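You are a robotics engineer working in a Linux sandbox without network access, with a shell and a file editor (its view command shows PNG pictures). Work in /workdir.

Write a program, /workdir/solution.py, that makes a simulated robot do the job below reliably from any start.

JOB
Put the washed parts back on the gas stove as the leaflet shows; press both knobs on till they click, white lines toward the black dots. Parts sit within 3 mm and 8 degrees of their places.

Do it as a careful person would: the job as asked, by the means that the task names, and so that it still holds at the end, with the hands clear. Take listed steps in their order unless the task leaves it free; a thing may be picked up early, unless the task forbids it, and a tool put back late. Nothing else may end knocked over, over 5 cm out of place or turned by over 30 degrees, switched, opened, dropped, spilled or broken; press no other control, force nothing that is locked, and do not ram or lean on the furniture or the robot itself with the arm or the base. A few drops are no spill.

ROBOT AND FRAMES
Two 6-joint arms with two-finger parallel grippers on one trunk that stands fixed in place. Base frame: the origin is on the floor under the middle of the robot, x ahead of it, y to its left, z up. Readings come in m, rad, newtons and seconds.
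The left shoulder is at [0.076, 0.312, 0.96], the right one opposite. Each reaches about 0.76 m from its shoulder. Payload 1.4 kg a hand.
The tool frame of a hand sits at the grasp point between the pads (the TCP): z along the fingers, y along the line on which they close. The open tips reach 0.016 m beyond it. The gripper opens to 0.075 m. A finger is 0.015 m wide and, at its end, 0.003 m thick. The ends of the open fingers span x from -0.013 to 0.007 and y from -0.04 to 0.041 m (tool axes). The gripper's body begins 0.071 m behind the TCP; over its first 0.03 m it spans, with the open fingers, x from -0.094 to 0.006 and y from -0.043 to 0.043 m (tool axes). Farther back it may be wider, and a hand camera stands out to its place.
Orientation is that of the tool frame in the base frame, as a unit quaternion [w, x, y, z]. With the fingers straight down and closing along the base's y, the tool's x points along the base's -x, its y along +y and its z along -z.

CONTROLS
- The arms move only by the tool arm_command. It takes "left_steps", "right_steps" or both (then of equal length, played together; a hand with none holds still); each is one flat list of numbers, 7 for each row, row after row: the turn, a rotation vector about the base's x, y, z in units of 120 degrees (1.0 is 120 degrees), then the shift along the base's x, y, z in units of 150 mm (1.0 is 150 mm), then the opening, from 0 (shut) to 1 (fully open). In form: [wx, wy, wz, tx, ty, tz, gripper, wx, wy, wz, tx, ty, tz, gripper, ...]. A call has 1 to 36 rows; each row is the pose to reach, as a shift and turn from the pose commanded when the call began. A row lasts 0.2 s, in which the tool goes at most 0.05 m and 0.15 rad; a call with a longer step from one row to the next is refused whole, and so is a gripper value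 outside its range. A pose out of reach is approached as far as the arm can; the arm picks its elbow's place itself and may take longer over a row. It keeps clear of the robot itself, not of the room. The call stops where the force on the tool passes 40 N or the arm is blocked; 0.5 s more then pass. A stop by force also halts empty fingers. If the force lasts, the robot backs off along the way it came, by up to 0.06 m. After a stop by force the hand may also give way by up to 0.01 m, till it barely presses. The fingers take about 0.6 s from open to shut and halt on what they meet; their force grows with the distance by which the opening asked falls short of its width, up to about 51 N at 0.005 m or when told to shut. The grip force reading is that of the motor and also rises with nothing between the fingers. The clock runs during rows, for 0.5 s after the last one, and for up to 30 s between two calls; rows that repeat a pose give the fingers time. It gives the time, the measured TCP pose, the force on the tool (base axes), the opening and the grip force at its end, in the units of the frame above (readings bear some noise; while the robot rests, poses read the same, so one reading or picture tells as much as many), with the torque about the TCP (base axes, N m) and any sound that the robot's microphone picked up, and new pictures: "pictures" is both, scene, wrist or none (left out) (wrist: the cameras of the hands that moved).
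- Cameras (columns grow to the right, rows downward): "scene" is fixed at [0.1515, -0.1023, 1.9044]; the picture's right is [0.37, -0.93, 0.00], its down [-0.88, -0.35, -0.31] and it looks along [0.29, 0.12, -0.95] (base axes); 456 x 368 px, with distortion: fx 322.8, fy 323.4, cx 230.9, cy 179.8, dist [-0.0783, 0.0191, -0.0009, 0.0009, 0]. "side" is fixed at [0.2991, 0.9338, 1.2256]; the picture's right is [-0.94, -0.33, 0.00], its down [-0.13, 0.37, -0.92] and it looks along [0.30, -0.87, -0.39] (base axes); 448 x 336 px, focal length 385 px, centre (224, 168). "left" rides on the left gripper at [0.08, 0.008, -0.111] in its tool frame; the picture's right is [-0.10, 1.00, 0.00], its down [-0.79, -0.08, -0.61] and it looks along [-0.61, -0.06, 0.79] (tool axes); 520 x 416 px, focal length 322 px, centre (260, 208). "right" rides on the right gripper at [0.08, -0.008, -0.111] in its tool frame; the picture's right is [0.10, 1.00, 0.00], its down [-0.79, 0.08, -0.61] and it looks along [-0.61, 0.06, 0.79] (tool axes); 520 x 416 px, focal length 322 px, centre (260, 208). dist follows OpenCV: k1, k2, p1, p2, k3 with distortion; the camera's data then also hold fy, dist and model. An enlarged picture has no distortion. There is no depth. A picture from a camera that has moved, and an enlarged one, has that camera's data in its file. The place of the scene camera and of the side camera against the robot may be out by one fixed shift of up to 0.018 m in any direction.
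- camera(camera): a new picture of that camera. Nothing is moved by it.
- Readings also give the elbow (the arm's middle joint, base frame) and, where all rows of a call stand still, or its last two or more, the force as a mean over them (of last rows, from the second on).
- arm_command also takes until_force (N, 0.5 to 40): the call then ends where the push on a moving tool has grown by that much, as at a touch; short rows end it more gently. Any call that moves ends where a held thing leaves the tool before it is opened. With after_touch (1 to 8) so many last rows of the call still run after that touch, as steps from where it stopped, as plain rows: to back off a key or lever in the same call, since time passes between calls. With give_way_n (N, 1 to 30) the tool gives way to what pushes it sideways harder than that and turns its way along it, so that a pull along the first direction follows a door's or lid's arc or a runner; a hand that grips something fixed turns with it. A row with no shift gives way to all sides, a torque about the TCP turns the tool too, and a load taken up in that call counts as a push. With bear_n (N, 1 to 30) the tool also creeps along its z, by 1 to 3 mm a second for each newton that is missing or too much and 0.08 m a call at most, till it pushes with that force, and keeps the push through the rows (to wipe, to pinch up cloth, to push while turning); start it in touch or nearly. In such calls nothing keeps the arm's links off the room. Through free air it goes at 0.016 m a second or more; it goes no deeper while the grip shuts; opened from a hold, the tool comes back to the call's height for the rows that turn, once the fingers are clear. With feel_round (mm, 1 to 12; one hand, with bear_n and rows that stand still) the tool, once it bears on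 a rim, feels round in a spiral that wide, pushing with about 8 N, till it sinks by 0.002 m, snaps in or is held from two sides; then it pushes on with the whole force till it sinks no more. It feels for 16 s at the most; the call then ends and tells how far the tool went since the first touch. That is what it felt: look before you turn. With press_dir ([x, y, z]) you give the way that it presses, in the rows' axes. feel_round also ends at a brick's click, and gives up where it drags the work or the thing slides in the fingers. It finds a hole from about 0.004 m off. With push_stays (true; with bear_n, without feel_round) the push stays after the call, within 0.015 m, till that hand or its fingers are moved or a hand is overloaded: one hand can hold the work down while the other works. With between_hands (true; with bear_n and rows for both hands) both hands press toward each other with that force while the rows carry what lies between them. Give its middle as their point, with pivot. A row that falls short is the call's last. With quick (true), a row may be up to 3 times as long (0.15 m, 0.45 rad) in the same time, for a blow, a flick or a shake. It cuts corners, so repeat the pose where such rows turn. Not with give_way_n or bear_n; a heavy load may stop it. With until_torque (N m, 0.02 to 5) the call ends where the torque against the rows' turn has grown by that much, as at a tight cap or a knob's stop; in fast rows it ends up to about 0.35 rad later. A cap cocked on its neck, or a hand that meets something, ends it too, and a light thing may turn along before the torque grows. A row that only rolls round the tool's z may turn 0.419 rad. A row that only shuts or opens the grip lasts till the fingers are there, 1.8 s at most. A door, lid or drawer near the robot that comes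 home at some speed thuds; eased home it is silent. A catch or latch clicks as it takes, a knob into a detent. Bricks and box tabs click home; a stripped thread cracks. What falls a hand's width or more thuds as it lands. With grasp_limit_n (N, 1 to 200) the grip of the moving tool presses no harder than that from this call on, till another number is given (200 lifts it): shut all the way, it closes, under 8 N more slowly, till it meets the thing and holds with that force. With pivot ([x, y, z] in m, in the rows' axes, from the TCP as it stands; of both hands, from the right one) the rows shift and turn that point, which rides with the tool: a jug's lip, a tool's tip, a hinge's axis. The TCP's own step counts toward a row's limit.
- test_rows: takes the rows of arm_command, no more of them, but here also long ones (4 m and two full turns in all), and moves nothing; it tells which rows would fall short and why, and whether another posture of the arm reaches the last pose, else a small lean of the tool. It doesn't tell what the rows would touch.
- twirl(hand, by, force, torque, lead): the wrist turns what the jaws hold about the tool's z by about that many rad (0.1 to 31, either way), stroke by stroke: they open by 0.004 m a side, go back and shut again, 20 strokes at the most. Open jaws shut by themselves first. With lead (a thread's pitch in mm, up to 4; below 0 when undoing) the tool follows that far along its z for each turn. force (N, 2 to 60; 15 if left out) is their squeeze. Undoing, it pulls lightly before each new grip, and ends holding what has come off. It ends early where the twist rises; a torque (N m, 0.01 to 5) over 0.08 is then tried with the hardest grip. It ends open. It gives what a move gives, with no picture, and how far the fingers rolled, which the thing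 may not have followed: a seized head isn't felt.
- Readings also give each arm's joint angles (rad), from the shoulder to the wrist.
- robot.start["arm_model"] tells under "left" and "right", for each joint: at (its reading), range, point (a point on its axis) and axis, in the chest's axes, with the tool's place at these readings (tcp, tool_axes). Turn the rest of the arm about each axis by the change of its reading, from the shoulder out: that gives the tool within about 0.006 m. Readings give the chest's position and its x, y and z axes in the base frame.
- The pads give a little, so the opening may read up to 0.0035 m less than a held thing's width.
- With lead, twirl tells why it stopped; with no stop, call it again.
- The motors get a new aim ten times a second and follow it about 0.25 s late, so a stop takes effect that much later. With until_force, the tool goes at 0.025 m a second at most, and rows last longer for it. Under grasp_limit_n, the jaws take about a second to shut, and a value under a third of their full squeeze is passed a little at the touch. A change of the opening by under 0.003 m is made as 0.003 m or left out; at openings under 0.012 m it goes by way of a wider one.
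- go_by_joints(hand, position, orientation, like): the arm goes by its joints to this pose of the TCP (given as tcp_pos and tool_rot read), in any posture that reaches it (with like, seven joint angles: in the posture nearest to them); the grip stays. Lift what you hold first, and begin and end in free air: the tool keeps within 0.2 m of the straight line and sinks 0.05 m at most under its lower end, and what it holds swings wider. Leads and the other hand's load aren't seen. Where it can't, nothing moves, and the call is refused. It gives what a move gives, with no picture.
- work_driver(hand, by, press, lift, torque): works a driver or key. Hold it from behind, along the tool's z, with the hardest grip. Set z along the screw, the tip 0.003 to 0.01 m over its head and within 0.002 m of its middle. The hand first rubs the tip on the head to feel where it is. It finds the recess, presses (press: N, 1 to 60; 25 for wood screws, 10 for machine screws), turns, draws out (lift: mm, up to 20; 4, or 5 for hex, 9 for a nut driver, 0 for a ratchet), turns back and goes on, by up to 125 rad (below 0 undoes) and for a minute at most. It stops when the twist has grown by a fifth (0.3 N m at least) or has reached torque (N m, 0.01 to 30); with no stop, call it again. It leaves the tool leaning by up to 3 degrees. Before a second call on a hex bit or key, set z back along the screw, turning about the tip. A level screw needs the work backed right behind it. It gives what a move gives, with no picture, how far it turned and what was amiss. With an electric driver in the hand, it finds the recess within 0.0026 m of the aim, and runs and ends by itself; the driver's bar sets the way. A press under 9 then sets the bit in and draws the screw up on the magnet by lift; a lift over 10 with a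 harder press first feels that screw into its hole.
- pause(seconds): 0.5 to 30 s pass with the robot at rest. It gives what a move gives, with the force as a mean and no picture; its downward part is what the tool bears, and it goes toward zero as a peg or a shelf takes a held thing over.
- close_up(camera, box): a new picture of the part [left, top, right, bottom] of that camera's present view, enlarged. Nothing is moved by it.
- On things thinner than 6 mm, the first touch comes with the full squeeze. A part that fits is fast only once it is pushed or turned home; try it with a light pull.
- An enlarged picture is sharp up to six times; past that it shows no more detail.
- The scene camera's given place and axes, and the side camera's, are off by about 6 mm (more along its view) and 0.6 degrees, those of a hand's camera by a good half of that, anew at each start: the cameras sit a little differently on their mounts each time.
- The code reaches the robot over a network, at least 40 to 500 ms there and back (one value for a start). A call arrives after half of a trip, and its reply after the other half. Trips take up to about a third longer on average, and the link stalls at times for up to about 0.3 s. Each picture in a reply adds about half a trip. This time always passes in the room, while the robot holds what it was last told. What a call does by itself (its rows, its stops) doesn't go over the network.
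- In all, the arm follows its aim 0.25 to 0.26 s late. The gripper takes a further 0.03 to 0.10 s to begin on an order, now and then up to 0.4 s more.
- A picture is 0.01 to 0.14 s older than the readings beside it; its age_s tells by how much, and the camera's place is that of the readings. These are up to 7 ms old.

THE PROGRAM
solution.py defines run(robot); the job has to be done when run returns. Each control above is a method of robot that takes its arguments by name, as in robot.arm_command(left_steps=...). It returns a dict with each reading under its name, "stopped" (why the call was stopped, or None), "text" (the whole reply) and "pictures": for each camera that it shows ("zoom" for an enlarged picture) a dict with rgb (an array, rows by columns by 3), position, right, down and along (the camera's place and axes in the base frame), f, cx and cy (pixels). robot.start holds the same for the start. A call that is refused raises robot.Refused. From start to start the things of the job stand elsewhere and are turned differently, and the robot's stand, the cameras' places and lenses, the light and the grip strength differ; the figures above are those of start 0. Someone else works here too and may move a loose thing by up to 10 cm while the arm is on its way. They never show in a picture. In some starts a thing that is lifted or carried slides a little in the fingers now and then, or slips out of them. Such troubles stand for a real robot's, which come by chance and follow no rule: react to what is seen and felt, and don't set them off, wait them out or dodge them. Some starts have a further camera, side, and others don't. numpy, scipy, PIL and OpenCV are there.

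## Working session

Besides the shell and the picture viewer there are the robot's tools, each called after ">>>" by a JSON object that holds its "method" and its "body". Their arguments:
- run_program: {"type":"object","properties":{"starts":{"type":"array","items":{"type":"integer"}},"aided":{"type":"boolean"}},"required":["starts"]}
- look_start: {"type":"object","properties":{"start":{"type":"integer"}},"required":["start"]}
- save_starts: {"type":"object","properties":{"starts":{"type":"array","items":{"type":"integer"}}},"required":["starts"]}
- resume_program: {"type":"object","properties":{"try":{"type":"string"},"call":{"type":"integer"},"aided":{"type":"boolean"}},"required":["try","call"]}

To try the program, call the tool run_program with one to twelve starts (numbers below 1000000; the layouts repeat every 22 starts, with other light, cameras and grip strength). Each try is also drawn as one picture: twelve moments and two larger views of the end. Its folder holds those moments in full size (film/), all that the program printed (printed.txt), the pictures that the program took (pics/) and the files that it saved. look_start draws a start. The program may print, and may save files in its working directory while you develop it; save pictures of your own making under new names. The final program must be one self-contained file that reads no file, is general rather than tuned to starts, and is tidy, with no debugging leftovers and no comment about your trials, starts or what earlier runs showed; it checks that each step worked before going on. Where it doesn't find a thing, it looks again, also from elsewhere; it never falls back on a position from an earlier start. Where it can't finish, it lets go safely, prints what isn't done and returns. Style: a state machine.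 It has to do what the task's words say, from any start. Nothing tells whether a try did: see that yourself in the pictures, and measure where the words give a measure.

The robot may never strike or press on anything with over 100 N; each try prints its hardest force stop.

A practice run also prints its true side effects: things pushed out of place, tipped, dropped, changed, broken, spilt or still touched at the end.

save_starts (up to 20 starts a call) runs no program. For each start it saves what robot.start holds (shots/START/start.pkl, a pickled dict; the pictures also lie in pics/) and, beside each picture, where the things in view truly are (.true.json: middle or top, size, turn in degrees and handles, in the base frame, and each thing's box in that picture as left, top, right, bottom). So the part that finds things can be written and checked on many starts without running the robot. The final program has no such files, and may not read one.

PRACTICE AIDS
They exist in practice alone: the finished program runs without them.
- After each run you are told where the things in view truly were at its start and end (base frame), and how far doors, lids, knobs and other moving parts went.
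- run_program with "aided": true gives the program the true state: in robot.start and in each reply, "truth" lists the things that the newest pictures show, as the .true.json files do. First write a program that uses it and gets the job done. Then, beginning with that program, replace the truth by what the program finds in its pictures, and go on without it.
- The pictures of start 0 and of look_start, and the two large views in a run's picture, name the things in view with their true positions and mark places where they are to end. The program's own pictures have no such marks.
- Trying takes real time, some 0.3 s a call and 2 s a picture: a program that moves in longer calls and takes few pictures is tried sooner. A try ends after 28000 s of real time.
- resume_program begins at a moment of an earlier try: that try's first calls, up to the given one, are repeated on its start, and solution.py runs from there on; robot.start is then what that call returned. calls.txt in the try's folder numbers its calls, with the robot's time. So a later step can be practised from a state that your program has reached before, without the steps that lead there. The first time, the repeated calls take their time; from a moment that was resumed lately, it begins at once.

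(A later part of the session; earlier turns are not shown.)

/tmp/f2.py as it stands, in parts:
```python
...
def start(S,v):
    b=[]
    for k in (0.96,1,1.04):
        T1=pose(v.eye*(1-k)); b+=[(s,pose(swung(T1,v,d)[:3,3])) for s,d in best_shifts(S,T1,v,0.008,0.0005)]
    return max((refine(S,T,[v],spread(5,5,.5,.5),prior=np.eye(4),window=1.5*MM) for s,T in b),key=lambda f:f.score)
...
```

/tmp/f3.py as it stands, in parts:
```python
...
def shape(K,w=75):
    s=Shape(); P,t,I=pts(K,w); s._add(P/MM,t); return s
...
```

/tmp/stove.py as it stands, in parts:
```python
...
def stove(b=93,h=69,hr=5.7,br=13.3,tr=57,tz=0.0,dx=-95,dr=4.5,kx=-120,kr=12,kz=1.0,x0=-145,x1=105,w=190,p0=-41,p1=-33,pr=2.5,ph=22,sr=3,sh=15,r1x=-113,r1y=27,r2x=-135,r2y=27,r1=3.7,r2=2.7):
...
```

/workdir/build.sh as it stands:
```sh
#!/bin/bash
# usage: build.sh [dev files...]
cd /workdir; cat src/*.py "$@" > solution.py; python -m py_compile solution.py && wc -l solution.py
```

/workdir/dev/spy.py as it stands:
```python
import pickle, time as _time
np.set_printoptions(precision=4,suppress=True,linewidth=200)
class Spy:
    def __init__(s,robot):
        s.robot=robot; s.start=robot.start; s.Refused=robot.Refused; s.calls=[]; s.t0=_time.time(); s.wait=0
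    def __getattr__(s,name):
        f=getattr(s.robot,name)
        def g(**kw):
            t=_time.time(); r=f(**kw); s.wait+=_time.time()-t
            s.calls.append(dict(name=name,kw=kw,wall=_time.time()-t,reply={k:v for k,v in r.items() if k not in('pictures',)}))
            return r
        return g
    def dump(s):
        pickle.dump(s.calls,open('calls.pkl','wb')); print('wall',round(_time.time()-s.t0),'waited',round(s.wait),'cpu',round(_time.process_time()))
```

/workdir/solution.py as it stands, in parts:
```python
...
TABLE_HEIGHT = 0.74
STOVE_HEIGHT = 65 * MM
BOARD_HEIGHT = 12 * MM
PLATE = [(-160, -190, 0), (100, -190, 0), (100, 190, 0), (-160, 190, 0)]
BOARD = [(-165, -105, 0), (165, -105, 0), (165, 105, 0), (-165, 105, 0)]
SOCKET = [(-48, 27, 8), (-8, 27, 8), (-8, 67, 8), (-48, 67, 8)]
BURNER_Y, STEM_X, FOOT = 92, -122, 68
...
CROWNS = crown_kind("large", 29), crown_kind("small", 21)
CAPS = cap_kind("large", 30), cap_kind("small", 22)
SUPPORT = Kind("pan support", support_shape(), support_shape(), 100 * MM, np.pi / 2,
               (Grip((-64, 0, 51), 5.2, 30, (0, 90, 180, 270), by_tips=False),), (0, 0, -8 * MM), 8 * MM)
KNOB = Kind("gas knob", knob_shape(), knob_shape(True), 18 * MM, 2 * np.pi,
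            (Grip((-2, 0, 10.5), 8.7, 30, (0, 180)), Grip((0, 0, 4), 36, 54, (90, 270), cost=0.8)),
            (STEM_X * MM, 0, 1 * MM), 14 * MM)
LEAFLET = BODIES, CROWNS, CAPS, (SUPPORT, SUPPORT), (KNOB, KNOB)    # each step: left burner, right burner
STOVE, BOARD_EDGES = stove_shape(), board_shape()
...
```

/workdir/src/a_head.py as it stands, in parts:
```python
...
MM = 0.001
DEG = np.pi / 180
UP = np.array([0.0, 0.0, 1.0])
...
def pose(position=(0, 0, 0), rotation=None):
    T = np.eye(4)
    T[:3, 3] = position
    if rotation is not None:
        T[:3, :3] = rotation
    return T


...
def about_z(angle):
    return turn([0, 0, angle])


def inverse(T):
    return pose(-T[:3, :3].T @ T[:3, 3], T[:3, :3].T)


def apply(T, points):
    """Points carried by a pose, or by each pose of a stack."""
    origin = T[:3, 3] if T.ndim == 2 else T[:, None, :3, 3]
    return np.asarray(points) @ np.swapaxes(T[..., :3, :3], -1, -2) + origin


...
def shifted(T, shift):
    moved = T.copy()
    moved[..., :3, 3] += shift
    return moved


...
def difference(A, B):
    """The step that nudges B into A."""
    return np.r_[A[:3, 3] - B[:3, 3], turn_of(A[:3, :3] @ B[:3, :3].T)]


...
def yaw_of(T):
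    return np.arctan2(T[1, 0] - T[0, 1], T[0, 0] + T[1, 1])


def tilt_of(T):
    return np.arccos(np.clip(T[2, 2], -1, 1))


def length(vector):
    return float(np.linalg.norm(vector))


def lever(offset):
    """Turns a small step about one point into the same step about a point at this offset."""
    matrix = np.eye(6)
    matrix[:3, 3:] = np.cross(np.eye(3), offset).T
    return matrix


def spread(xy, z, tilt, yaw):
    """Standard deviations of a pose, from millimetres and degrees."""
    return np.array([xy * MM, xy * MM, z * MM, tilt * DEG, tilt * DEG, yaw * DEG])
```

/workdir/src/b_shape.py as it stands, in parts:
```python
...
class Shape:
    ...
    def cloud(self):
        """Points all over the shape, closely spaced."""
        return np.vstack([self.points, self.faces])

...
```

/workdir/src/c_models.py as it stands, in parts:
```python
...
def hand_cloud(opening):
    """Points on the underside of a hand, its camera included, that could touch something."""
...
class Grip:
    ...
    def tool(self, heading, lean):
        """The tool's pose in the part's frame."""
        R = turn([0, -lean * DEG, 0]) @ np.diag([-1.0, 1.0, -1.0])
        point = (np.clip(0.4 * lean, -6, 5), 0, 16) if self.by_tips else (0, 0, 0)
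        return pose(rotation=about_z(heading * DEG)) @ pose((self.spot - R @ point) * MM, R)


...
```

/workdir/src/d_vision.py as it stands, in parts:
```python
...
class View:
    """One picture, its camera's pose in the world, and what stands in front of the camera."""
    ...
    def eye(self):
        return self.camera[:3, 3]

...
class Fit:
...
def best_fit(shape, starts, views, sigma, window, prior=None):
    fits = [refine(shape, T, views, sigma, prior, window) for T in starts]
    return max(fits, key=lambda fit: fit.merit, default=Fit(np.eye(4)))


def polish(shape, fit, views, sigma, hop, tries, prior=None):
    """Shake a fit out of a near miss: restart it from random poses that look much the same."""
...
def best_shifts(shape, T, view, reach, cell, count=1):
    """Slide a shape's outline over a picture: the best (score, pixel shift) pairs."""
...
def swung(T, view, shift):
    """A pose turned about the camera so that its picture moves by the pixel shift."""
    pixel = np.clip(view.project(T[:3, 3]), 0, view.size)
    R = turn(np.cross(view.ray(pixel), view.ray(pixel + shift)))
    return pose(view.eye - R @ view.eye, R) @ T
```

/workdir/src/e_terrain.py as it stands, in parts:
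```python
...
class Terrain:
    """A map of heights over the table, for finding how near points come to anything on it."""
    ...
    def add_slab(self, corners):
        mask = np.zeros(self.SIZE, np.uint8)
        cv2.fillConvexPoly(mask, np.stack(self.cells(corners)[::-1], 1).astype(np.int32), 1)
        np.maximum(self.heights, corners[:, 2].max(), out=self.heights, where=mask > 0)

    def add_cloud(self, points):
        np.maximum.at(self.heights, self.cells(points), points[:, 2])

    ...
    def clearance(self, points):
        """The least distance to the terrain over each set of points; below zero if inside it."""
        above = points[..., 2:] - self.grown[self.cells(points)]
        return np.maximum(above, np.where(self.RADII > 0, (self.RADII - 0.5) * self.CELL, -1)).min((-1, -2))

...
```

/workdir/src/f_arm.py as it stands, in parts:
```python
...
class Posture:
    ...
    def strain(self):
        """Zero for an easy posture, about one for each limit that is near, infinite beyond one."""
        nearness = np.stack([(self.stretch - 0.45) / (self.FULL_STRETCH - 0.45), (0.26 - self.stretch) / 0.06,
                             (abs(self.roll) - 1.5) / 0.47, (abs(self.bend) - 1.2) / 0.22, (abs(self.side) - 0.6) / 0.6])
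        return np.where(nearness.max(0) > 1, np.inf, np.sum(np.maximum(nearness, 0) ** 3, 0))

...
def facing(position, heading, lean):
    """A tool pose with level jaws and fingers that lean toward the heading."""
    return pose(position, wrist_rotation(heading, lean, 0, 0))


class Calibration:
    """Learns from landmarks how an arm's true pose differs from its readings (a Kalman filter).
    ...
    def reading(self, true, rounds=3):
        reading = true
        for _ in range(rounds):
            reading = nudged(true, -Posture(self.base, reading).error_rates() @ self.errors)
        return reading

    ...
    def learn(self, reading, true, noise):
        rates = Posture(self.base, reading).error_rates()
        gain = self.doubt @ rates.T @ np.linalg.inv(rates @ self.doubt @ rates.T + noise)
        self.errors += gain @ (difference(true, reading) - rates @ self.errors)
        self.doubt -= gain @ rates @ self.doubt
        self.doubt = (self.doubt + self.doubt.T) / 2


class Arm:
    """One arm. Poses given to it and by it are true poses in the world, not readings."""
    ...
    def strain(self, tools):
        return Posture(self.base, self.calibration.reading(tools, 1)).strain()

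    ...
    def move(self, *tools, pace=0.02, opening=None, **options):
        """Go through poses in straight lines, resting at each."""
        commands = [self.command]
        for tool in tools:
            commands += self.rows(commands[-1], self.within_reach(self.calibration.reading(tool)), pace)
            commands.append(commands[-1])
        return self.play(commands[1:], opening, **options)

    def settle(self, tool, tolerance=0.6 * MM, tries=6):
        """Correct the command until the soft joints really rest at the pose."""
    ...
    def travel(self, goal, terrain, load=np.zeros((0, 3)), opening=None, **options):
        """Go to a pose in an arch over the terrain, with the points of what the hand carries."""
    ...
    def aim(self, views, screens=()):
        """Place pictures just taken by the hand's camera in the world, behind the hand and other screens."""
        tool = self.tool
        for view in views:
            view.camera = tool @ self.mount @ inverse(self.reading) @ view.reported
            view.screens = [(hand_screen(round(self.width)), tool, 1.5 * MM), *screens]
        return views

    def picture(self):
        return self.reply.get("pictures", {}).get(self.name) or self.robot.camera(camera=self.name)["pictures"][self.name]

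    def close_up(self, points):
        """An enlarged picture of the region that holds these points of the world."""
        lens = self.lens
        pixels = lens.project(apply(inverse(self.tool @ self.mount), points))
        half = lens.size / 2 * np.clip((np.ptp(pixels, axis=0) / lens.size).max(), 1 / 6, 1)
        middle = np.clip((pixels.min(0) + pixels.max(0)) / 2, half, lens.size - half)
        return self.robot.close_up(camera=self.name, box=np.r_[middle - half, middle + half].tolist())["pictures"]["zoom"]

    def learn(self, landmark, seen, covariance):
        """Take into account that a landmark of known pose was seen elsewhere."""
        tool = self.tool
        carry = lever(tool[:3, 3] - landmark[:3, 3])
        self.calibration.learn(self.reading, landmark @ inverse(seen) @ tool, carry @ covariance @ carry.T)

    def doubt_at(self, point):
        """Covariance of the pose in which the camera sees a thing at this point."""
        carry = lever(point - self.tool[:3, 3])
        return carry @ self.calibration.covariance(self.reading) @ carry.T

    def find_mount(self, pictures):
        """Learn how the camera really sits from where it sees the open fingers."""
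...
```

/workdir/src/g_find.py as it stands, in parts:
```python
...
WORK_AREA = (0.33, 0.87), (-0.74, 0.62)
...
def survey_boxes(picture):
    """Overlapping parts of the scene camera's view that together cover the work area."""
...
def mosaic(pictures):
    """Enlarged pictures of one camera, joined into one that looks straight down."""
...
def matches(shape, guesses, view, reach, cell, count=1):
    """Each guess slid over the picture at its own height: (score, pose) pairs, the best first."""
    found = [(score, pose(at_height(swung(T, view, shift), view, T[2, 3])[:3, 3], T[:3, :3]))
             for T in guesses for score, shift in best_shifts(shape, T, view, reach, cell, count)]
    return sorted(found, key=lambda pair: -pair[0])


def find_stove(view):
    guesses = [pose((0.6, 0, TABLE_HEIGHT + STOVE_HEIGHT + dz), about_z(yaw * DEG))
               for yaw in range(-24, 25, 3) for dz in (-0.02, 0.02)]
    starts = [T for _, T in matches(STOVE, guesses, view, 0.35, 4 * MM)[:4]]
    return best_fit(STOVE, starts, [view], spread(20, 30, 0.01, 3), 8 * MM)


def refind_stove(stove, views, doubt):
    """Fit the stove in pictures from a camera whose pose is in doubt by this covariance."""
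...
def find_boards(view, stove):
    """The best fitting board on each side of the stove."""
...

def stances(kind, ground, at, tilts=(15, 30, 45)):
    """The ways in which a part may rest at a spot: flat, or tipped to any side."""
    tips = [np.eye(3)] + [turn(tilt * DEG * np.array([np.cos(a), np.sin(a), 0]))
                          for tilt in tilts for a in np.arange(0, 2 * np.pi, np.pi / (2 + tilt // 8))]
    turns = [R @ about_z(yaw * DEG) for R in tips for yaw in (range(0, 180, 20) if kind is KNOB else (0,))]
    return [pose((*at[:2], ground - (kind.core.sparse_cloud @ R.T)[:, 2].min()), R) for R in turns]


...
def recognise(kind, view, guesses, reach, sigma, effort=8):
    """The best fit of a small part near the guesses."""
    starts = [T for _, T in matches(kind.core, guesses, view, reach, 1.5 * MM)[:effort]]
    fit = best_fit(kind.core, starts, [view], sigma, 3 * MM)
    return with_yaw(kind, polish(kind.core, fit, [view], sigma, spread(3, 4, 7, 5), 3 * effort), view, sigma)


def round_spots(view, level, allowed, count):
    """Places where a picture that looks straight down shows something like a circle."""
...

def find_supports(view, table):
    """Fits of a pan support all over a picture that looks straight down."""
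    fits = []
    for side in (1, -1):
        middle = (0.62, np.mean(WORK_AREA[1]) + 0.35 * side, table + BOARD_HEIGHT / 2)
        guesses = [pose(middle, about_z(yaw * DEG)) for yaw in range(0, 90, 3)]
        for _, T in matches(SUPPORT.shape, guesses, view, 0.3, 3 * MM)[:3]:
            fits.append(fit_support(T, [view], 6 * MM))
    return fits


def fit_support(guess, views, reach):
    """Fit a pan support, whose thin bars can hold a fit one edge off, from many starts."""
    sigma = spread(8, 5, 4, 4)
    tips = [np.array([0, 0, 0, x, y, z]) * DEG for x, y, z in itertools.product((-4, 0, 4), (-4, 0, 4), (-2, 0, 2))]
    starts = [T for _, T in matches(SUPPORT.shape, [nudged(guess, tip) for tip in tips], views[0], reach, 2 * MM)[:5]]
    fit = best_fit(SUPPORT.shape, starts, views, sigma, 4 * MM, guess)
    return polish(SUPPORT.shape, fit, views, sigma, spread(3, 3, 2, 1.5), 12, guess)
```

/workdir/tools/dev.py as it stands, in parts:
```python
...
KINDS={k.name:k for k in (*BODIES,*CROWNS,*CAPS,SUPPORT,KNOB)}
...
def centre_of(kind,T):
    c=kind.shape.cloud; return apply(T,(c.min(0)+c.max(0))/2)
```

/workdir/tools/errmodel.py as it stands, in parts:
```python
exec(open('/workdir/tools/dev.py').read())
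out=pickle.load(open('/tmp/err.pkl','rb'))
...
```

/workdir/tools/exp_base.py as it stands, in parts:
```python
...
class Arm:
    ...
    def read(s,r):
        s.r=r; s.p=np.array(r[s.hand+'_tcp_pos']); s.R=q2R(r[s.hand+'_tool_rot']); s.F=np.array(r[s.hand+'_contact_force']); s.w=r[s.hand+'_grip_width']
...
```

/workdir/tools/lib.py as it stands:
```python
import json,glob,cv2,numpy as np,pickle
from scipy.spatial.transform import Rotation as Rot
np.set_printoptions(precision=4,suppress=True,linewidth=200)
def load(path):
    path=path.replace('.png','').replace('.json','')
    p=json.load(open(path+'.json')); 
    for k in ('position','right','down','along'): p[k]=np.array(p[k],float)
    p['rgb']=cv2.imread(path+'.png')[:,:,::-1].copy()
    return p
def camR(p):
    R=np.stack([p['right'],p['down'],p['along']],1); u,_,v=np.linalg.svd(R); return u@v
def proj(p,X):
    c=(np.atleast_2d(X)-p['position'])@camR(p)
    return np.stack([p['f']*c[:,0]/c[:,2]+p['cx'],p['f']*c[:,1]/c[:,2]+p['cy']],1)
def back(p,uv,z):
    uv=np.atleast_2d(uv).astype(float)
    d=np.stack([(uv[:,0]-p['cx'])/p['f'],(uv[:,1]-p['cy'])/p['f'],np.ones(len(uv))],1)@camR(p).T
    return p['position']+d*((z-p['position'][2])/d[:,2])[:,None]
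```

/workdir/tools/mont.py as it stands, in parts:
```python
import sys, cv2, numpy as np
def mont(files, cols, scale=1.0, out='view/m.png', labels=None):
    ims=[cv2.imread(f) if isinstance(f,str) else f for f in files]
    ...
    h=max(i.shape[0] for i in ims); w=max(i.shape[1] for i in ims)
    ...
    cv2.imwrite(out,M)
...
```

```bash
cd /workdir && python - <<'E'
s=open('src/g_find.py').read()
a=s.index('def find_supports')
b=s.index('def fit_support')
s=s[:a]+'''def find_supports(view, table):
    """Fits of a pan support all over a picture that looks straight down."""
    fits = []
    for side in (1, -1):
        middle = (0.62, np.mean(WORK_AREA[1]) + 0.35 * side, table + BOARD_HEIGHT / 2)
        guesses = [pose(middle, about_z(yaw * DEG)) for yaw in range(0, 90, 3)]
        for _, T in matches(SUPPORT.shape, guesses, view, 0.3, 3 * MM)[:3]:
            fits.append(fit_support(T, [view], 6 * MM))
    return fits


def find_small_parts(view, kinds, spots):
    """Fits of each kind at each spot, as (kind, fit) pairs. A spot that is well explained is done with."""
    found = []
    for spot in spots:
        if not any(fit.merit > 110 and flat_distance(fit.pose[:3, 3], spot) < kind.radius for kind, fit in found):
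            found += [(kind, recognise(kind, view, stances(kind, spot, (30,) if kind is KNOB else (20, 40)),
                                       10 * MM, spread(5, 5, 6, 10), 2)) for kind in kinds]
    return found


def share_out(found, wanted):
    """The best fits that claim no thing twice, for a list of wanted kinds."""
    chosen, wanted = [], list(wanted)
    for kind, fit in sorted(found, key=lambda pair: -pair[1].merit):
        taken = any(flat_distance(fit.pose[:3, 3], other.pose[:3, 3]) < (0.1 if kind is k is SUPPORT else 0.033)
                    for k, other in chosen if (kind is SUPPORT) == (k is SUPPORT))
        if kind in wanted and not taken and fit.merit > 35 and fit.score > 0.4:
            wanted.remove(kind)
            chosen.append((kind, fit))
    return chosen


'''+s[b:]
s=s.replace('def stances(kind, ground, at, tilts=(15, 30, 45)):','def stances(kind, spot, tilts=(15, 30, 45)):')
s=s.replace('pose((*at[:2], ground - (kind.core.sparse_cloud @ R.T)[:, 2].min()), R)','pose(spot - UP * (kind.core.sparse_cloud @ R.T)[:, 2].min(), R)')
s=s.replace('"""The ways in which a part may rest at a spot: flat, or tipped to any side."""','"""The ways in which a part may rest on a spot of the ground: flat, or tipped to any side."""')
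open('src/g_find.py','w').write(s)
s=open('src/a_head.py').read()
s=s.replace('''def lever(offset):''','''def flat_distance(a, b):
    return length(a[:2] - b[:2])


def lever(offset):''')
open('src/a_head.py','w').write(s)
E
cat > src/h_plan.py <<'E'
# ---------------------------------------------------------------- what is where, and how to move it

@dataclass(eq=False)
class Part:
    kind: Kind
    burner: int                 # 1 for the left one, -1 for the right one
    pose: np.ndarray = None     # None while it is not known
    seated: bool = False
    tries: int = 0

    @property
    def name(self):
        return f"{self.kind.name} of the {'left' if self.burner > 0 else 'right'} burner"


class Table:
    """The stove, the boards and the parts, as far as they have been seen."""
    REST = np.array([-0.115, 0, 0])     # free space on the stove's top, where a part can change hands or grips

    def __init__(self, stove, boards):
        self.stove, self.boards = stove, boards
        self.level = stove[2, 3] - STOVE_HEIGHT
        self.parts = [Part(kind, burner) for step in LEAFLET for kind, burner in zip(step, (1, -1))]

    def seat(self, part):
        return self.stove @ pose(np.add(part.kind.seat, (0, part.burner * BURNER_Y * MM, 0)))

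    def rest(self, part):
        return self.stove @ pose(self.REST - UP * part.kind.shape.cloud[:, 2].min())

    def beneath(self, part):
        """The parts that this one is stacked on."""
        stacked = part.kind in CROWNS + CAPS
        return [other for other in self.parts if stacked and other.seated and other.burner == part.burner]

    def terrain(self, *without):
        terrain = Terrain(self.level)
        terrain.add_slab(apply(self.stove, np.array(PLATE) * MM))
        terrain.add_cloud(apply(self.stove, STOVE.cloud))
        for board, outline in itertools.product(self.boards, (BOARD, SOCKET)):
            terrain.add_slab(apply(board, np.array(outline) * MM))
        for part in self.parts:
            if part.pose is not None and part not in without:
                terrain.add_cloud(apply(part.pose, part.kind.shape.cloud))
        return terrain


LEANS, HEADINGS = np.arange(-40, 56, 5), np.arange(0, 360, 10)
YAWS = np.array([pose(rotation=about_z(heading * DEG)) for heading in HEADINGS])
CHANGE_OF_GRIP = 2.5            # the cost of setting a part down on the way


def backed(tools, distance):
    return tools @ pose((0, 0, -distance))


def tool_costs(arm, tools, opening, terrain, rise):
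    """How awkward it is to open or shut the hand at each pose, with the way there and away."""
    costs = arm.strain(tools) + 0.3 * (arm.strain(shifted(tools, rise * UP)) + arm.strain(backed(tools, 0.04)))
    fine = np.isfinite(costs)
    if fine.any():
        room = np.min([terrain.clearance(apply(backed(tools[fine], back), hand_cloud(round(opening))))
                       for back in (0, 0.012, 0.03)], 0)
        costs[fine] += np.where(room < 0.5 * MM, np.inf, 2 * np.maximum(1 - room / (6 * MM), 0) ** 2)
    return costs


@lru_cache(None)
def holds(kind):
    """Tool poses in a part's frame by grip, lean and heading, and what each costs in itself."""
    tools = np.array([[YAWS @ grip.tool(0, lean) for lean in LEANS] for grip in kind.grips])
    costs = np.array([np.where(np.isin(HEADINGS, grip.headings), grip.cost, np.inf) + ((LEANS[:, None] - 15) / 40) ** 2
                      for grip in kind.grips])
    return tools, costs


class Route:
    """Plans how a part gets to its seat: straight there, or by way of the rest on the stove's top."""

    def __init__(self, table, arms, part):
        self.arms, self.part, kind = arms, part, part.kind
        self.around = table.terrain(part)
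        self.places = {"seat": table.seat(part), "rest": table.rest(part)}
        self.terrains = {"seat": table.terrain(part, *table.beneath(part)), "rest": self.around}
        self.costs = {name: self.hold_costs(self.places[name], self.terrains[name]) for name in self.places}
        alike = HEADINGS % round(kind.period / DEG) == 0 if kind.period else HEADINGS >= 0
        self.remaining = {"seat": np.where(alike, 0, np.inf), "rest": np.full(len(HEADINGS), np.inf)}
        for _ in range(0 if kind is SUPPORT else 2):
            onward = self.onward() + holds(kind)[1]
            self.remaining["rest"] = CHANGE_OF_GRIP + np.array([(np.roll(self.costs["rest"], -k, -1) + onward).min()
                                                                for k in range(len(HEADINGS))])

    def hold_costs(self, place, terrain):
        kind = self.part.kind
        return np.array([[tool_costs(arm, (place @ tools).reshape(-1, 4, 4), grip.opening, terrain, kind.entry + 0.012)
                          .reshape(tools.shape[:2]) for grip, tools in zip(kind.grips, holds(kind)[0])] for arm in self.arms])

    def onward(self):
        """For each arm and hold, the cost of the best way on from there."""
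        return np.min([np.roll(self.costs[name], -k, -1) + cost
                       for name, costs in self.remaining.items() for k, cost in enumerate(costs)], 0)

    def best_hold(self):
        """The arm, the grip and the tool's pose in the part's frame; None if the part is out of reach."""
        tools, own = holds(self.part.kind)
        total = self.hold_costs(self.part.pose, self.around) + own + self.onward()
        best = np.unravel_index(np.argmin(total), total.shape)
        self.total = total[best]
        return (self.arms[best[0]], self.part.kind.grips[best[1]], tools[best[1:]]) if np.isfinite(total[best]) else None

    def best_place(self, arm, grip, hold):
        """Where to put the part, now that it is held so: the place's name and the part's pose there."""
        options = []
        for name, place in self.places.items():
            costs = self.remaining[name] + tool_costs(arm, place @ YAWS @ hold, grip.opening, self.terrains[name],
                                                      self.part.kind.entry + 0.012)
            options.append((costs.min(), name, place @ YAWS[np.argmin(costs)]))
        cost, name, place = min(options, key=lambda option: option[0])
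        return (name, place) if np.isfinite(cost) else None


E
cat > /tmp/t8.py <<'E'
exec(open('/workdir/tools/dev.py').read())
P=pickle.load(open('/tmp/poses1.pkl','rb'))
class FA(Arm):
    def __init__(s,name):
        s.name=name; s.sign=1 if name=='left' else -1; s.base=np.array((0.06,0.3*s.sign,0.96)); s.calibration=Calibration(s.base); s.calibration.errors[:]=0
arms=[FA('left'),FA('right')]
def short(k): return k.name[0]+k.name.split()[-1][:3]
for st in map(int,sys.argv[1:]):
    L=pickle.load(open(f'runs/011_start{st}/log.pkl','rb')); v=mosaic(L['tiles']); S=L['stove']; off=L['off'].copy(); off[2]=S[2,3]-0.809
    B=[shifted(b.pose,-off) for b in find_boards(v,S)]; tb=Table(shifted(S,-off),B)
    for (s,i),(name,T,score,c,ground,t) in P.items():
        if s!=st: continue
        k=KINDS[name]; T=shifted(T,c-centre_of(k,T)-off) if k is not SUPPORT else shifted(T,c-centre_of(k,T)-off)
        cand=[p for p in tb.parts if p.kind is k]
        p=cand[0] if len(cand)==1 or T[1,3]>tb.stove[1,3] else cand[1]
        p.pose=T
    row=[]; t0=time.time()
    for p in tb.parts:
        if p.pose is None: row.append(short(p.kind)+' ??'); continue
        txt=short(p.kind)
        for leg in range(3):
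            r=Route(tb,arms,p); h=r.best_hold()
            if h is None: txt+=' NONE'; break
            a,g,G=h; pl=r.best_place(a,g,G); W=p.pose@G
            txt+=f" {a.name[0].upper()}g{p.kind.grips.index(g)} l{np.arccos(-G[2,2])/DEG:.0f}"+(f" c{r.total:.1f}" if leg==0 else '')
            p.pose=pl[1]
            if pl[0]=='seat': break
        p.seated=True; p.pose=tb.seat(p); row.append(txt)
    print(st,round(tb.stove[1,3],2),' | '.join(row),round(time.time()-t0))
E
python /tmp/t8.py 1 2 4 5 7 9 10 11 12 13 14 21
```

```text
1 0.0 lbod Lg0 l40 c0.4 | sbod Rg0 l40 c0.6 | lcro Lg0 l50 c1.1 | scro Lg1 l25 c4.0 Rg0 l40 | lcap Lg1 l40 c2.6 | scap Rg0 l40 c0.4 | psup Lg0 l40 c0.4 | psup Rg0 l30 c0.2 | gkno Lg0 l20 c0.6 | gkno NONE 5
2 -0.15 lbod Lg0 l50 c1.3 | sbod Rg0 l35 c0.5 | lcro Rg0 l40 c1.1 | scro Lg1 l45 c4.6 Rg0 l30 | lcap Rg0 l40 c1.0 | scap Rg1 l35 c2.6 | psup Lg0 l55 c1.0 | psup NONE | gkno Lg1 l40 c2.6 | gkno NONE 5
4 -0.1 lbod Lg0 l50 c0.8 | sbod Rg0 l40 c0.4 | lcro Rg1 l45 c1.4 | scro Lg1 l40 c4.1 Rg0 l35 | lcap Rg0 l45 c1.0 | scap Rg0 l40 c1.1 | psup Lg0 l55 c1.6 | psup Rg0 l40 c0.5 | gkno Lg0 l25 c1.6 | gkno Rg1 l15 c2.0 5
5 -0.1 lbod Lg0 l45 c0.8 | sbod Rg0 l35 c0.4 | lcro Rg1 l45 c1.9 | scro Rg1 l50 c2.0 | lcap Rg0 l50 c0.8 | scap Rg0 l35 c0.3 | psup Lg0 l45 c0.6 | psup Rg0 l55 c1.1 | gkno Lg1 l35 c1.3 | gkno NONE 5
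7 -0.05 lbod Lg0 l50 c2.3 | sbod Rg0 l40 c0.5 | lcro Rg1 l45 c2.5 | scro Lg1 l30 c4.1 Rg0 l35 | lcap Lg0 l45 c0.7 | scap Rg0 l35 c0.5 | psup Lg0 l45 c0.7 | psup Rg0 l40 c0.5 | gkno Lg0 l40 c3.4 Rg0 l35 | gkno Rg0 l20 c0.1 5
9 -0.1 lbod Lg0 l45 c0.8 | sbod Rg0 l40 c0.4 | lcro Rg0 l45 c1.2 | scro Lg0 l40 c3.9 Rg0 l35 | lcap Rg0 l45 c1.3 | scap Rg0 l35 c0.3 | psup Lg0 l40 c0.5 | psup Rg0 l55 c1.3 | gkno Lg0 l45 c3.5 Rg0 l30 | gkno Rg1 l15 c1.6 5
10 -0.1 lbod Lg0 l45 c0.8 | sbod Rg0 l40 c0.4 | lcro Rg1 l45 c1.3 | scro Rg0 l35 c0.8 | lcap Lg0 l50 c0.8 | scap Rg0 l35 c0.5 | psup Lg0 l55 c1.0 | psup Rg0 l40 c0.5 | gkno Lg1 l35 c1.4 | gkno Rg0 l20 c0.3 4
11 -0.1 lbod Lg0 l50 c1.0 | sbod Rg0 l40 c0.4 | lcro Rg0 l45 c1.2 | scro Rg1 l55 c1.8 | lcap Rg0 l45 c1.2 | scap Rg1 l35 c4.1 | psup Lg0 l55 c1.1 | psup Rg0 l30 c0.2 | gkno Lg0 l25 c1.1 | gkno Lg0 l50 c4.3 Rg0 l25 5
12 -0.1 lbod Lg0 l40 c3.6 Rg0 l45 | sbod Rg0 l40 c0.4 | lcro Rg0 l45 c1.2 | scro Rg0 l35 c0.8 | lcap Rg0 l45 c0.7 | scap Rg0 l35 c0.3 | psup Lg0 l40 c0.5 | psup Rg0 l45 c0.7 | gkno Lg0 l30 c0.8 | gkno Rg0 l15 c0.5 4
13 0.0 lbod Lg0 l30 c3.2 Lg0 l40 | sbod Rg0 l45 c0.8 | lcro Lg0 l40 c0.9 | scro Lg0 l55 c1.9 | lcap Lg1 l40 c1.5 | scap Rg0 l40 c0.6 | psup NONE | psup Rg0 l55 c1.9 | gkno Lg0 l20 c0.0 | gkno Rg0 l35 c3.5 Lg0 l45 4
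14 -0.05 lbod Lg0 l35 c3.4 Lg0 l45 | sbod Rg0 l40 c0.5 | lcro Rg0 l50 c0.9 | scro Lg1 l35 c4.0 Rg0 l35 | lcap Lg0 l45 c0.6 | scap Rg0 l35 c1.3 | psup Lg0 l35 c0.3 | psup Rg0 l55 c1.0 | gkno Lg1 l30 c1.1 | gkno Rg1 l15 c1.4 3
21 -0.15 lbod Lg0 l50 c1.8 | sbod Rg0 l30 c0.2 | lcro Rg0 l40 c0.8 | scro Lg1 l45 c4.3 Rg0 l30 | lcap Rg0 l40 c0.7 | scap Rg0 l35 c0.8 | psup Lg0 l50 c0.9 | psup Rg0 l45 c0.8 | gkno Lg0 l35 c0.4 | gkno Rg0 l20 c2.8 Rg0 l5 3
```

```bash
cd /workdir
cat > src/i_task.py <<'E'
# ---------------------------------------------------------------- the job

def ball(centre, radius):
    return centre + radius * np.vstack([np.eye(3), -np.eye(3)])


def middle_of(kind, T):
    return apply(T, (0, 0, np.mean([kind.shape.cloud[:, 2].min(), kind.shape.cloud[:, 2].max()])))


class Job:
    """A state machine: each state is a method that does one step, checks it and returns the next state."""

    def __init__(self, robot):
        self.robot = robot
        self.arms = [Arm(robot, name) for name in ("left", "right")]
        self.parked = set()
        self.table = None
        self.part = self.arm = self.route = self.grip = self.hold = self.place = self.place_name = None

    def run(self):
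        state = self.wake
        while state:
            state = state()

    # -- helpers

    def terrain(self, *without):
        return self.table.terrain(*without) if self.table else Terrain(TABLE_HEIGHT + 0.1)

    def park(self, arm):
        if arm not in self.parked:
            arm.travel(facing((0.1, 0.52 * arm.sign, 1.0), 70 * DEG * arm.sign, 0), self.terrain(), opening=75)
            self.parked.add(arm)

    def use(self, arm):
        for other in self.arms:
            if other is not arm:
                self.park(other)
        self.parked.discard(arm)
        self.arm = arm

    def screens(self, *without):
        """The parts whose places are known, as things that hide what lies behind them."""
        return [(part.kind.shape, part.pose, 1.5 * MM) for part in self.table.parts
                if part.pose is not None and part not in without]

    def sight_stove(self, views, screens):
        """Correct the arm's idea of its pose by the stove in its pictures."""
        arm, stove = self.arm, self.table.stove
        fit = refind_stove(stove, arm.aim(views, screens), arm.doubt_at(stove[:3, 3]))
        self.note("stove", fit, stove)
        if fit.score > 0.45:
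            arm.learn(stove, fit.pose, fit.covariance + np.diag(spread(0.2, 0.2, 0.05, 0.05) ** 2))
        return fit.score > 0.45

    def note(self, *what):
        pass

    # -- states

    def wake(self):
        for arm in self.arms:
            arm.find_mount([self.robot.start["pictures"][arm.name]])
        return self.survey

    def survey(self):
        for arm in self.arms:
            self.park(arm)
        view = mosaic([self.robot.close_up(camera="scene", box=box)["pictures"]["zoom"]
                       for box in survey_boxes(self.robot.start["pictures"]["scene"])])
        first = self.table is None
        if first:
            stove = find_stove(view)
            self.table = Table(stove.pose, [fit.pose for fit in find_boards(view, stove.pose) if fit.score > 0.3])
        table = self.table
        loose = [part for part in table.parts if not part.seated]

        def on_table(spot):
            x, y, _ = apply(inverse(table.stove), spot)
            return -0.27 < x < 0.24 and abs(y) < 0.57 and not (x > -0.15 and abs(y) < 0.2)

        spots = [spot - 0.02 * UP for spot in round_spots(view, table.level + 0.026, on_table, 30)]
        found = find_small_parts(view, {part.kind for part in loose} - {SUPPORT}, spots)
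        found += [(SUPPORT, fit) for fit in find_supports(view, table.level)]
        for part in loose:
            part.pose = None
        for kind, fit in sorted(share_out(found, [part.kind for part in loose]), key=lambda pair: -pair[1].pose[1, 3]):
            part = next(part for part in loose if part.kind is kind and part.pose is None)
            part.pose = fit.pose
            self.note("found " + part.name, fit, table.stove)
        return self.calibrate if first else self.choose

    def calibrate(self):
        terrain = self.terrain()
        for arm in self.arms[::-1]:
            self.use(arm)
            for x, y, z, heading, lean in ((-0.12, 0.12, 0.11, -25, 18), (-0.12, 0.02, 0.08, -60, 22), (-0.09, 0.07, 0.09, 0, 32)):
                arm.travel(facing(apply(self.table.stove, (x, y * arm.sign, z)), heading * DEG * arm.sign, lean * DEG),
                           terrain, pictures="wrist")
                self.sight_stove([View(arm.picture())], [])
        return self.choose

    def choose(self):
        self.part = part = next((part for part in self.table.parts if not part.seated), None)
        if part is None:
            return self.finish
        part.tries += 1
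        if part.tries > 4:
            return self.finish
        if part.pose is None:
            return self.survey
        self.route = Route(self.table, self.arms, part)
        plan = self.route.best_hold()
        self.use(plan[0] if plan else min(self.arms, key=lambda arm: flat_distance(arm.base, part.pose[:3, 3])))
        return self.look

    def look(self):
        arm, part, kind = self.arm, self.part, self.part.kind
        middle, terrain = middle_of(kind, part.pose), self.terrain()
        azimuth = np.arctan2(*(middle - arm.base)[1::-1])
        distance = 0.13 if kind is SUPPORT else 0.08
        angles = np.array(list(itertools.product(range(-30, 31, 15), range(0, 56, 5)))) * DEG
        tools = backed(np.array([facing(middle, azimuth + swing, lean) for swing, lean in angles]), distance)
        costs = tool_costs(arm, tools, 75, terrain, 0) + np.sum((angles / (60 * DEG, 30 * DEG)) ** 2, 1)
        arm.travel(tools[np.argmin(costs)], terrain, opening=75)
        view, = arm.aim([View(arm.close_up(ball(middle, kind.radius + 0.025)))], self.screens(part))
        if kind is SUPPORT:
            fit = fit_support(part.pose, [view], 15 * MM)
        else:
            ground = np.r_[middle[:2], apply(part.pose, kind.shape.sparse_cloud)[:, 2].min()]
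            fit = recognise(kind, view, stances(kind, ground), 15 * MM, spread(8, 8, 6, 10))
        self.note("look", fit, part.pose, view, kind)
        if fit.score < 0.45:
            return self.survey
        part.pose = fit.pose
        plan = self.route.best_hold()
        if plan is None:
            return self.finish
        self.use(plan[0])
        _, self.grip, self.hold = plan
        return self.approach if plan[0] is arm else self.look

    def approach(self):
        arm, part, kind = self.arm, self.part, self.part.kind
        arm.travel(backed(part.pose @ self.hold, 0.035), self.terrain(), opening=self.grip.opening)
        view, = arm.aim([View(arm.close_up(ball(middle_of(kind, part.pose), kind.radius + 0.015)))], self.screens(part))
        fit = self.track(view, part.pose, spread(4, 4, 2, 3))
        self.note("approach", fit, part.pose, view, kind)
        if fit.score < 0.4:
            return self.survey
        part.pose = fit.pose
        return self.grasp

    def track(self, view, guess, sigma):
        kind = self.part.kind
        starts = [guess] + [swung(guess, view, shift) for _, shift in best_shifts(kind.shape, guess, view, 3 * sigma[0], MM, 2)]
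        fit = best_fit(kind.shape, starts, [view], sigma, 2.5 * MM, guess)
        return polish(kind.shape, fit, [view], sigma, 0.7 * sigma, 10, guess)

    def grasp(self):
        arm, part = self.arm, self.part
        tool = part.pose @ self.hold
        arm.move(backed(tool, 0.012), pace=0.015)
        arm.settle(backed(tool, 0.004), 2 * MM, 1)
        arm.settle(tool, 1.2 * MM, 3)
        arm.grip(0)
        if abs(arm.width + 1.5 - self.grip.width) > 3.5:
            arm.grip(self.grip.opening)
            arm.move(backed(tool, 0.05))
            return self.choose
        self.hold = inverse(part.pose) @ arm.tool
        arm.move(shifted(arm.tool, (part.kind.entry + 0.012) * part.pose[:3, 2]), pace=0.01)
        return self.carry

    def see_in_hand(self, sigma):
        arm, part, kind = self.arm, self.part, self.part.kind
        guess = arm.tool @ inverse(self.hold)
        view, = arm.aim([View(arm.close_up(ball(middle_of(kind, guess), kind.radius + 0.012)))])
        fit = self.track(view, guess, sigma)
        self.note("in hand", fit, guess, view, kind)
        if fit.score > 0.4:
            self.hold = inverse(fit.pose) @ arm.tool
        return view

    def carry(self):
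        arm, part, kind = self.arm, self.part, self.part.kind
        self.see_in_hand(spread(2.5, 2.5, 5, 5))
        part.pose = None
        choice = self.route.best_place(arm, self.grip, self.hold)
        if choice is None:
            return self.finish
        self.place_name, self.place = choice
        load = apply(inverse(self.hold), kind.shape.sparse_cloud)
        rise = kind.entry + 0.008 if self.place_name == "seat" else 0.012
        arm.travel(shifted(self.place @ self.hold, rise * UP), self.terrain(), load, pictures="wrist")
        return self.align

    def align(self):
        arm, kind = self.arm, self.part.kind
        wide = View(arm.picture())
        close = self.see_in_hand(spread(1.5, 1.5, 3, 3))
        self.sight_stove([wide, close], self.screens() + [(kind.shape, arm.tool @ inverse(self.hold), 1.5 * MM)])
        self.note("wide", None, None, wide, kind)
        if not kind.period:
            self.place = self.place @ pose(rotation=about_z(yaw_of(arm.tool @ inverse(self.hold)) - yaw_of(self.place)))
        return self.insert

    def insert(self):
        arm, kind = self.arm, self.part.kind
        goal = self.place @ self.hold
        entry = kind.entry if self.place_name == "seat" else 0
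        arm.settle(shifted(goal, (entry + 0.005) * UP), 1 * MM, 2)
        arm.settle(shifted(goal, (entry + 0.002) * UP), 0.6 * MM, 4)
        for height in np.r_[np.arange(entry - 0.002, 0, -0.005), 0, -0.002, -0.002]:
            arm.settle(shifted(goal, height * UP), 0.1 * MM, 1)
            self.note("down %.0f" % (height / MM), Fit(arm.tool), goal)
            if arm.reading[2, 3] - arm.command[2, 3] > 0.009:
                break
        return self.release

    def release(self):
        arm, part, kind = self.arm, self.part, self.part.kind
        self.see_in_hand(spread(1.5, 1.5, 3, 3))
        part.pose = arm.tool @ inverse(self.hold)
        arm.move(arm.tool, opening=0)
        arm.grip(self.grip.opening)
        arm.move(backed(arm.tool, 0.045), pictures="wrist")
        return self.check

    def check(self):
        arm, part, kind = self.arm, self.part, self.part.kind
        wide, close = View(arm.picture()), View(arm.close_up(ball(middle_of(kind, part.pose), kind.radius + 0.015)))
        self.sight_stove([wide, close], self.screens())
        arm.aim([close])
        fit = self.track(close, part.pose, spread(2, 3, 3, 3))
        self.note("placed", fit, self.place, close, kind)
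        part.pose = fit.pose
        part.seated = self.place_name == "seat"
        return self.choose

    def finish(self):
        for arm in self.arms:
            self.park(arm)
        for part in self.table.parts:
            if not part.seated:
                print(f"Not done: the {part.name} is not in its place.")


def run(robot):
    Job(robot).run()
E
cat > dev/log.py <<'E'

import base64, zlib
_U=spread(1,1,1,1)
def _fmt(v,n=1): return '['+' '.join(f'{x:.{n}f}' for x in v)+']'
class Dev(Job):
    stop_after=None
    def note(s,what,fit=None,ref=None,view=None,kind=None):
        n=len(s.robot.calls); txt=f'  #{n} {what}'
        if fit is not None:
            if fit.score: txt+=f' s{fit.score:.2f} m{fit.merit:.0f}'
            if ref is not None: txt+=' '+_fmt(difference(fit.pose,ref)/_U)
            if kind is not None: txt+=f' tilt{tilt_of(fit.pose)/DEG:.0f}'
        if what.startswith('down'): a=s.arm; txt+=f' lag{_fmt(difference(a.command,a.reading)[:3]/MM)} F{_fmt(a.force,0)}'
        print(txt)
        if view is not None:
            s.shots.append(dict(n=n,what=what,jpg=cv2.imencode('.png',view.rgb)[1],focal=view.focal,centre=view.centre,camera=view.camera,reported=view.reported,
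              kind=kind.name if kind else None,pose=None if fit is None else fit.pose,ref=ref,tool=s.arm.tool,width=s.arm.width,stove=s.table.stove,hold=s.hold,part=s.table.parts.index(s.part) if s.part else -1))
    def snapshot(s,state):
        idx=lambda l,x: None if x is None else list(l).index(x)
        t=s.table
        return dict(state=state.__name__,n=len(s.robot.calls),
          arms=[{k:v for k,v in a.__dict__.items() if k not in('robot','reply','lens','calibration')}|dict(cal=dict(a.calibration.__dict__),lens=(a.lens.camera,a.lens.focal,a.lens.centre,a.lens.size)) for a in s.arms],
          parked=[a in s.parked for a in s.arms],table=t and dict(stove=t.stove,boards=t.boards,parts=[{k:v for k,v in p.__dict__.items() if k!='kind'} for p in t.parts]),
          part=t and idx(t.parts,s.part),arm=idx(s.arms,s.arm),grip=s.part and s.grip in s.part.kind.grips and idx(s.part.kind.grips,s.grip),
          rest={k:v for k,v in s.__dict__.items() if k not in('robot','arms','parked','table','part','arm','grip','route','shots','snaps','scene') and not callable(v)},
          scene={k:v for k,v in getattr(s,'scene',{}).items()} and None)
    def restore(s,robot,d):
        s.robot=robot; s.arms=[]
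        for x in d['arms']:
            a=Arm.__new__(Arm); x=dict(x); cal=x.pop('cal'); lens=x.pop('lens'); a.__dict__.update(x); a.robot=robot; a.reply=robot.start
            a.calibration=Calibration(a.base); a.calibration.__dict__.update(cal); a.lens=View.__new__(View); a.lens.camera,a.lens.focal,a.lens.centre,a.lens.size=lens; s.arms.append(a)
        s.parked={a for a,p in zip(s.arms,d['parked']) if p}; s.table=Table(d['table']['stove'],d['table']['boards'])
        for p,x in zip(s.table.parts,d['table']['parts']): p.__dict__.update(x)
        s.part=None if d['part'] is None else s.table.parts[d['part']]; s.arm=None if d['arm'] is None else s.arms[d['arm']]
        s.grip=s.part and s.part.kind.grips[d['grip'] or 0]; s.__dict__.update(d['rest'])
        if s.part: s.route=Route(s.table,s.arms,s.part)
        robot.calls+=[None]*d['n']
        return getattr(s,d['state'])
    def go(s,state):
        s.shots=[]; s.snaps=[]
        try:
            while state:
                s.snaps.append(pickle.dumps(s.snapshot(state)))
                t=next((c['reply']['t'] for c in s.robot.calls[::-1] if c and 't' in c['reply']),0)
                name=state.__name__
                if name=='look': print('==',s.part.name,s.arm.name,f't{t:.0f}')
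                extra=''
                if name in('approach','carry','align'): extra=f' g{s.part.kind.grips.index(s.grip)} lean{np.arccos(-s.hold[2,2])/DEG:.0f} w{s.arm.width:.1f} F{_fmt(s.arm.force,0)}'
                print(f'#{len(s.robot.calls)} {name}{extra}')
                state=state()
                if state and s.stop_after and s.stop_after(state): break
        finally:
            s.robot.dump(); pickle.dump(dict(shots=s.shots,snaps=s.snaps),open('log.pkl','wb'))
RESUME=None
def run(robot):
    robot=Spy(robot)
    if RESUME:
        job=Dev.__new__(Dev); job.go(job.restore(robot,pickle.loads(zlib.decompress(base64.b64decode(RESUME)))))
    else:
        job=Dev(robot); job.go(job.wake)
E
python - <<'E'
s=open('/workdir/dev/spy.py').read()
s=s.replace("            return r\n","            if r.get('stopped') or 'heard' in r['text'] or 'sound' in r['text'].lower(): print('  !',len(s.calls),name,r.get('stopped'),[l for l in r['text'].split('\\n') if 'heard' in l or 'sound' in l.lower()])\n            return r\n")
open('/workdir/dev/spy.py','w').write(s)
E
cat > dev/stop4.py <<'E'
Dev.stop_after=lambda s,state: state.__name__=='choose' and s.table.parts[2].seated
E
./build.sh dev/spy.py dev/log.py dev/stop4.py; python - <<'E'
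import pickle
c=pickle.load(open('/workdir/runs/011_start1/calls.pkl','rb')); print(c[13]['reply']['text']); print(c[13]['reply'].keys())
E
```

```text
1558 solution.py
t: 21.6
left_tcp_pos: [0.5016, 0.0087, 0.8988]
left_tool_rot: [0.206, 0.475, 0.85, -0.096]
left_contact_force: [1.1, -1.4, 1.8]
left_mean force: [-1.94, 0.89, 0.73]
left_moment: [0.0, 0.06, 0.02]
left_grip_width: 0.0749
left_gripper_force: 0.0
left_joint angles: [0.564, 0.819, 0.0, 1.016, 0.876, 1.405, -0.417]
left_elbow: [0.24, 0.1861, 1.1401]
right_tcp_pos: [0.1007, -0.5206, 1.0017]
right_tool_rot: [0.004, 0.571, 0.821, -0.004]
right_contact_force: [0.2, 2.2, -0.4]
right_mean force: [-0.33, 1.82, -0.99]
right_moment: [-0.03, 0.0, 0.06]
right_grip_width: 0.0749
right_gripper_force: 0.1
right_joint angles: [-1.361, -0.026, 0.0, 1.763, 1.393, 1.571, -0.143]
right_elbow: [0.0631, -0.3129, 1.2239]
left joints allow a turn about the tool's z of: [1.571, -2.443]
chest position: [0.0, 0.0001, 0.96]
chest axes: [[1.0, 0.0, 0.0], [0.0, 1.0, 0.0], [0.0, 0.0, 1.0]]
dict_keys(['stopped', 'text', 't', 'left_tcp_pos', 'left_tool_rot', 'left_contact_force', 'left_mean force', 'left_moment', 'left_grip_width', 'left_gripper_force', 'left_joint angles', 'left_elbow', 'right_tcp_pos', 'right_tool_rot', 'right_contact_force', 'right_mean force', 'right_moment', 'right_grip_width', 'right_gripper_force', 'right_joint angles', 'right_elbow', "left joints allow a turn about the tool's z of", 'chest position', 'chest axes', 'truth'])
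```

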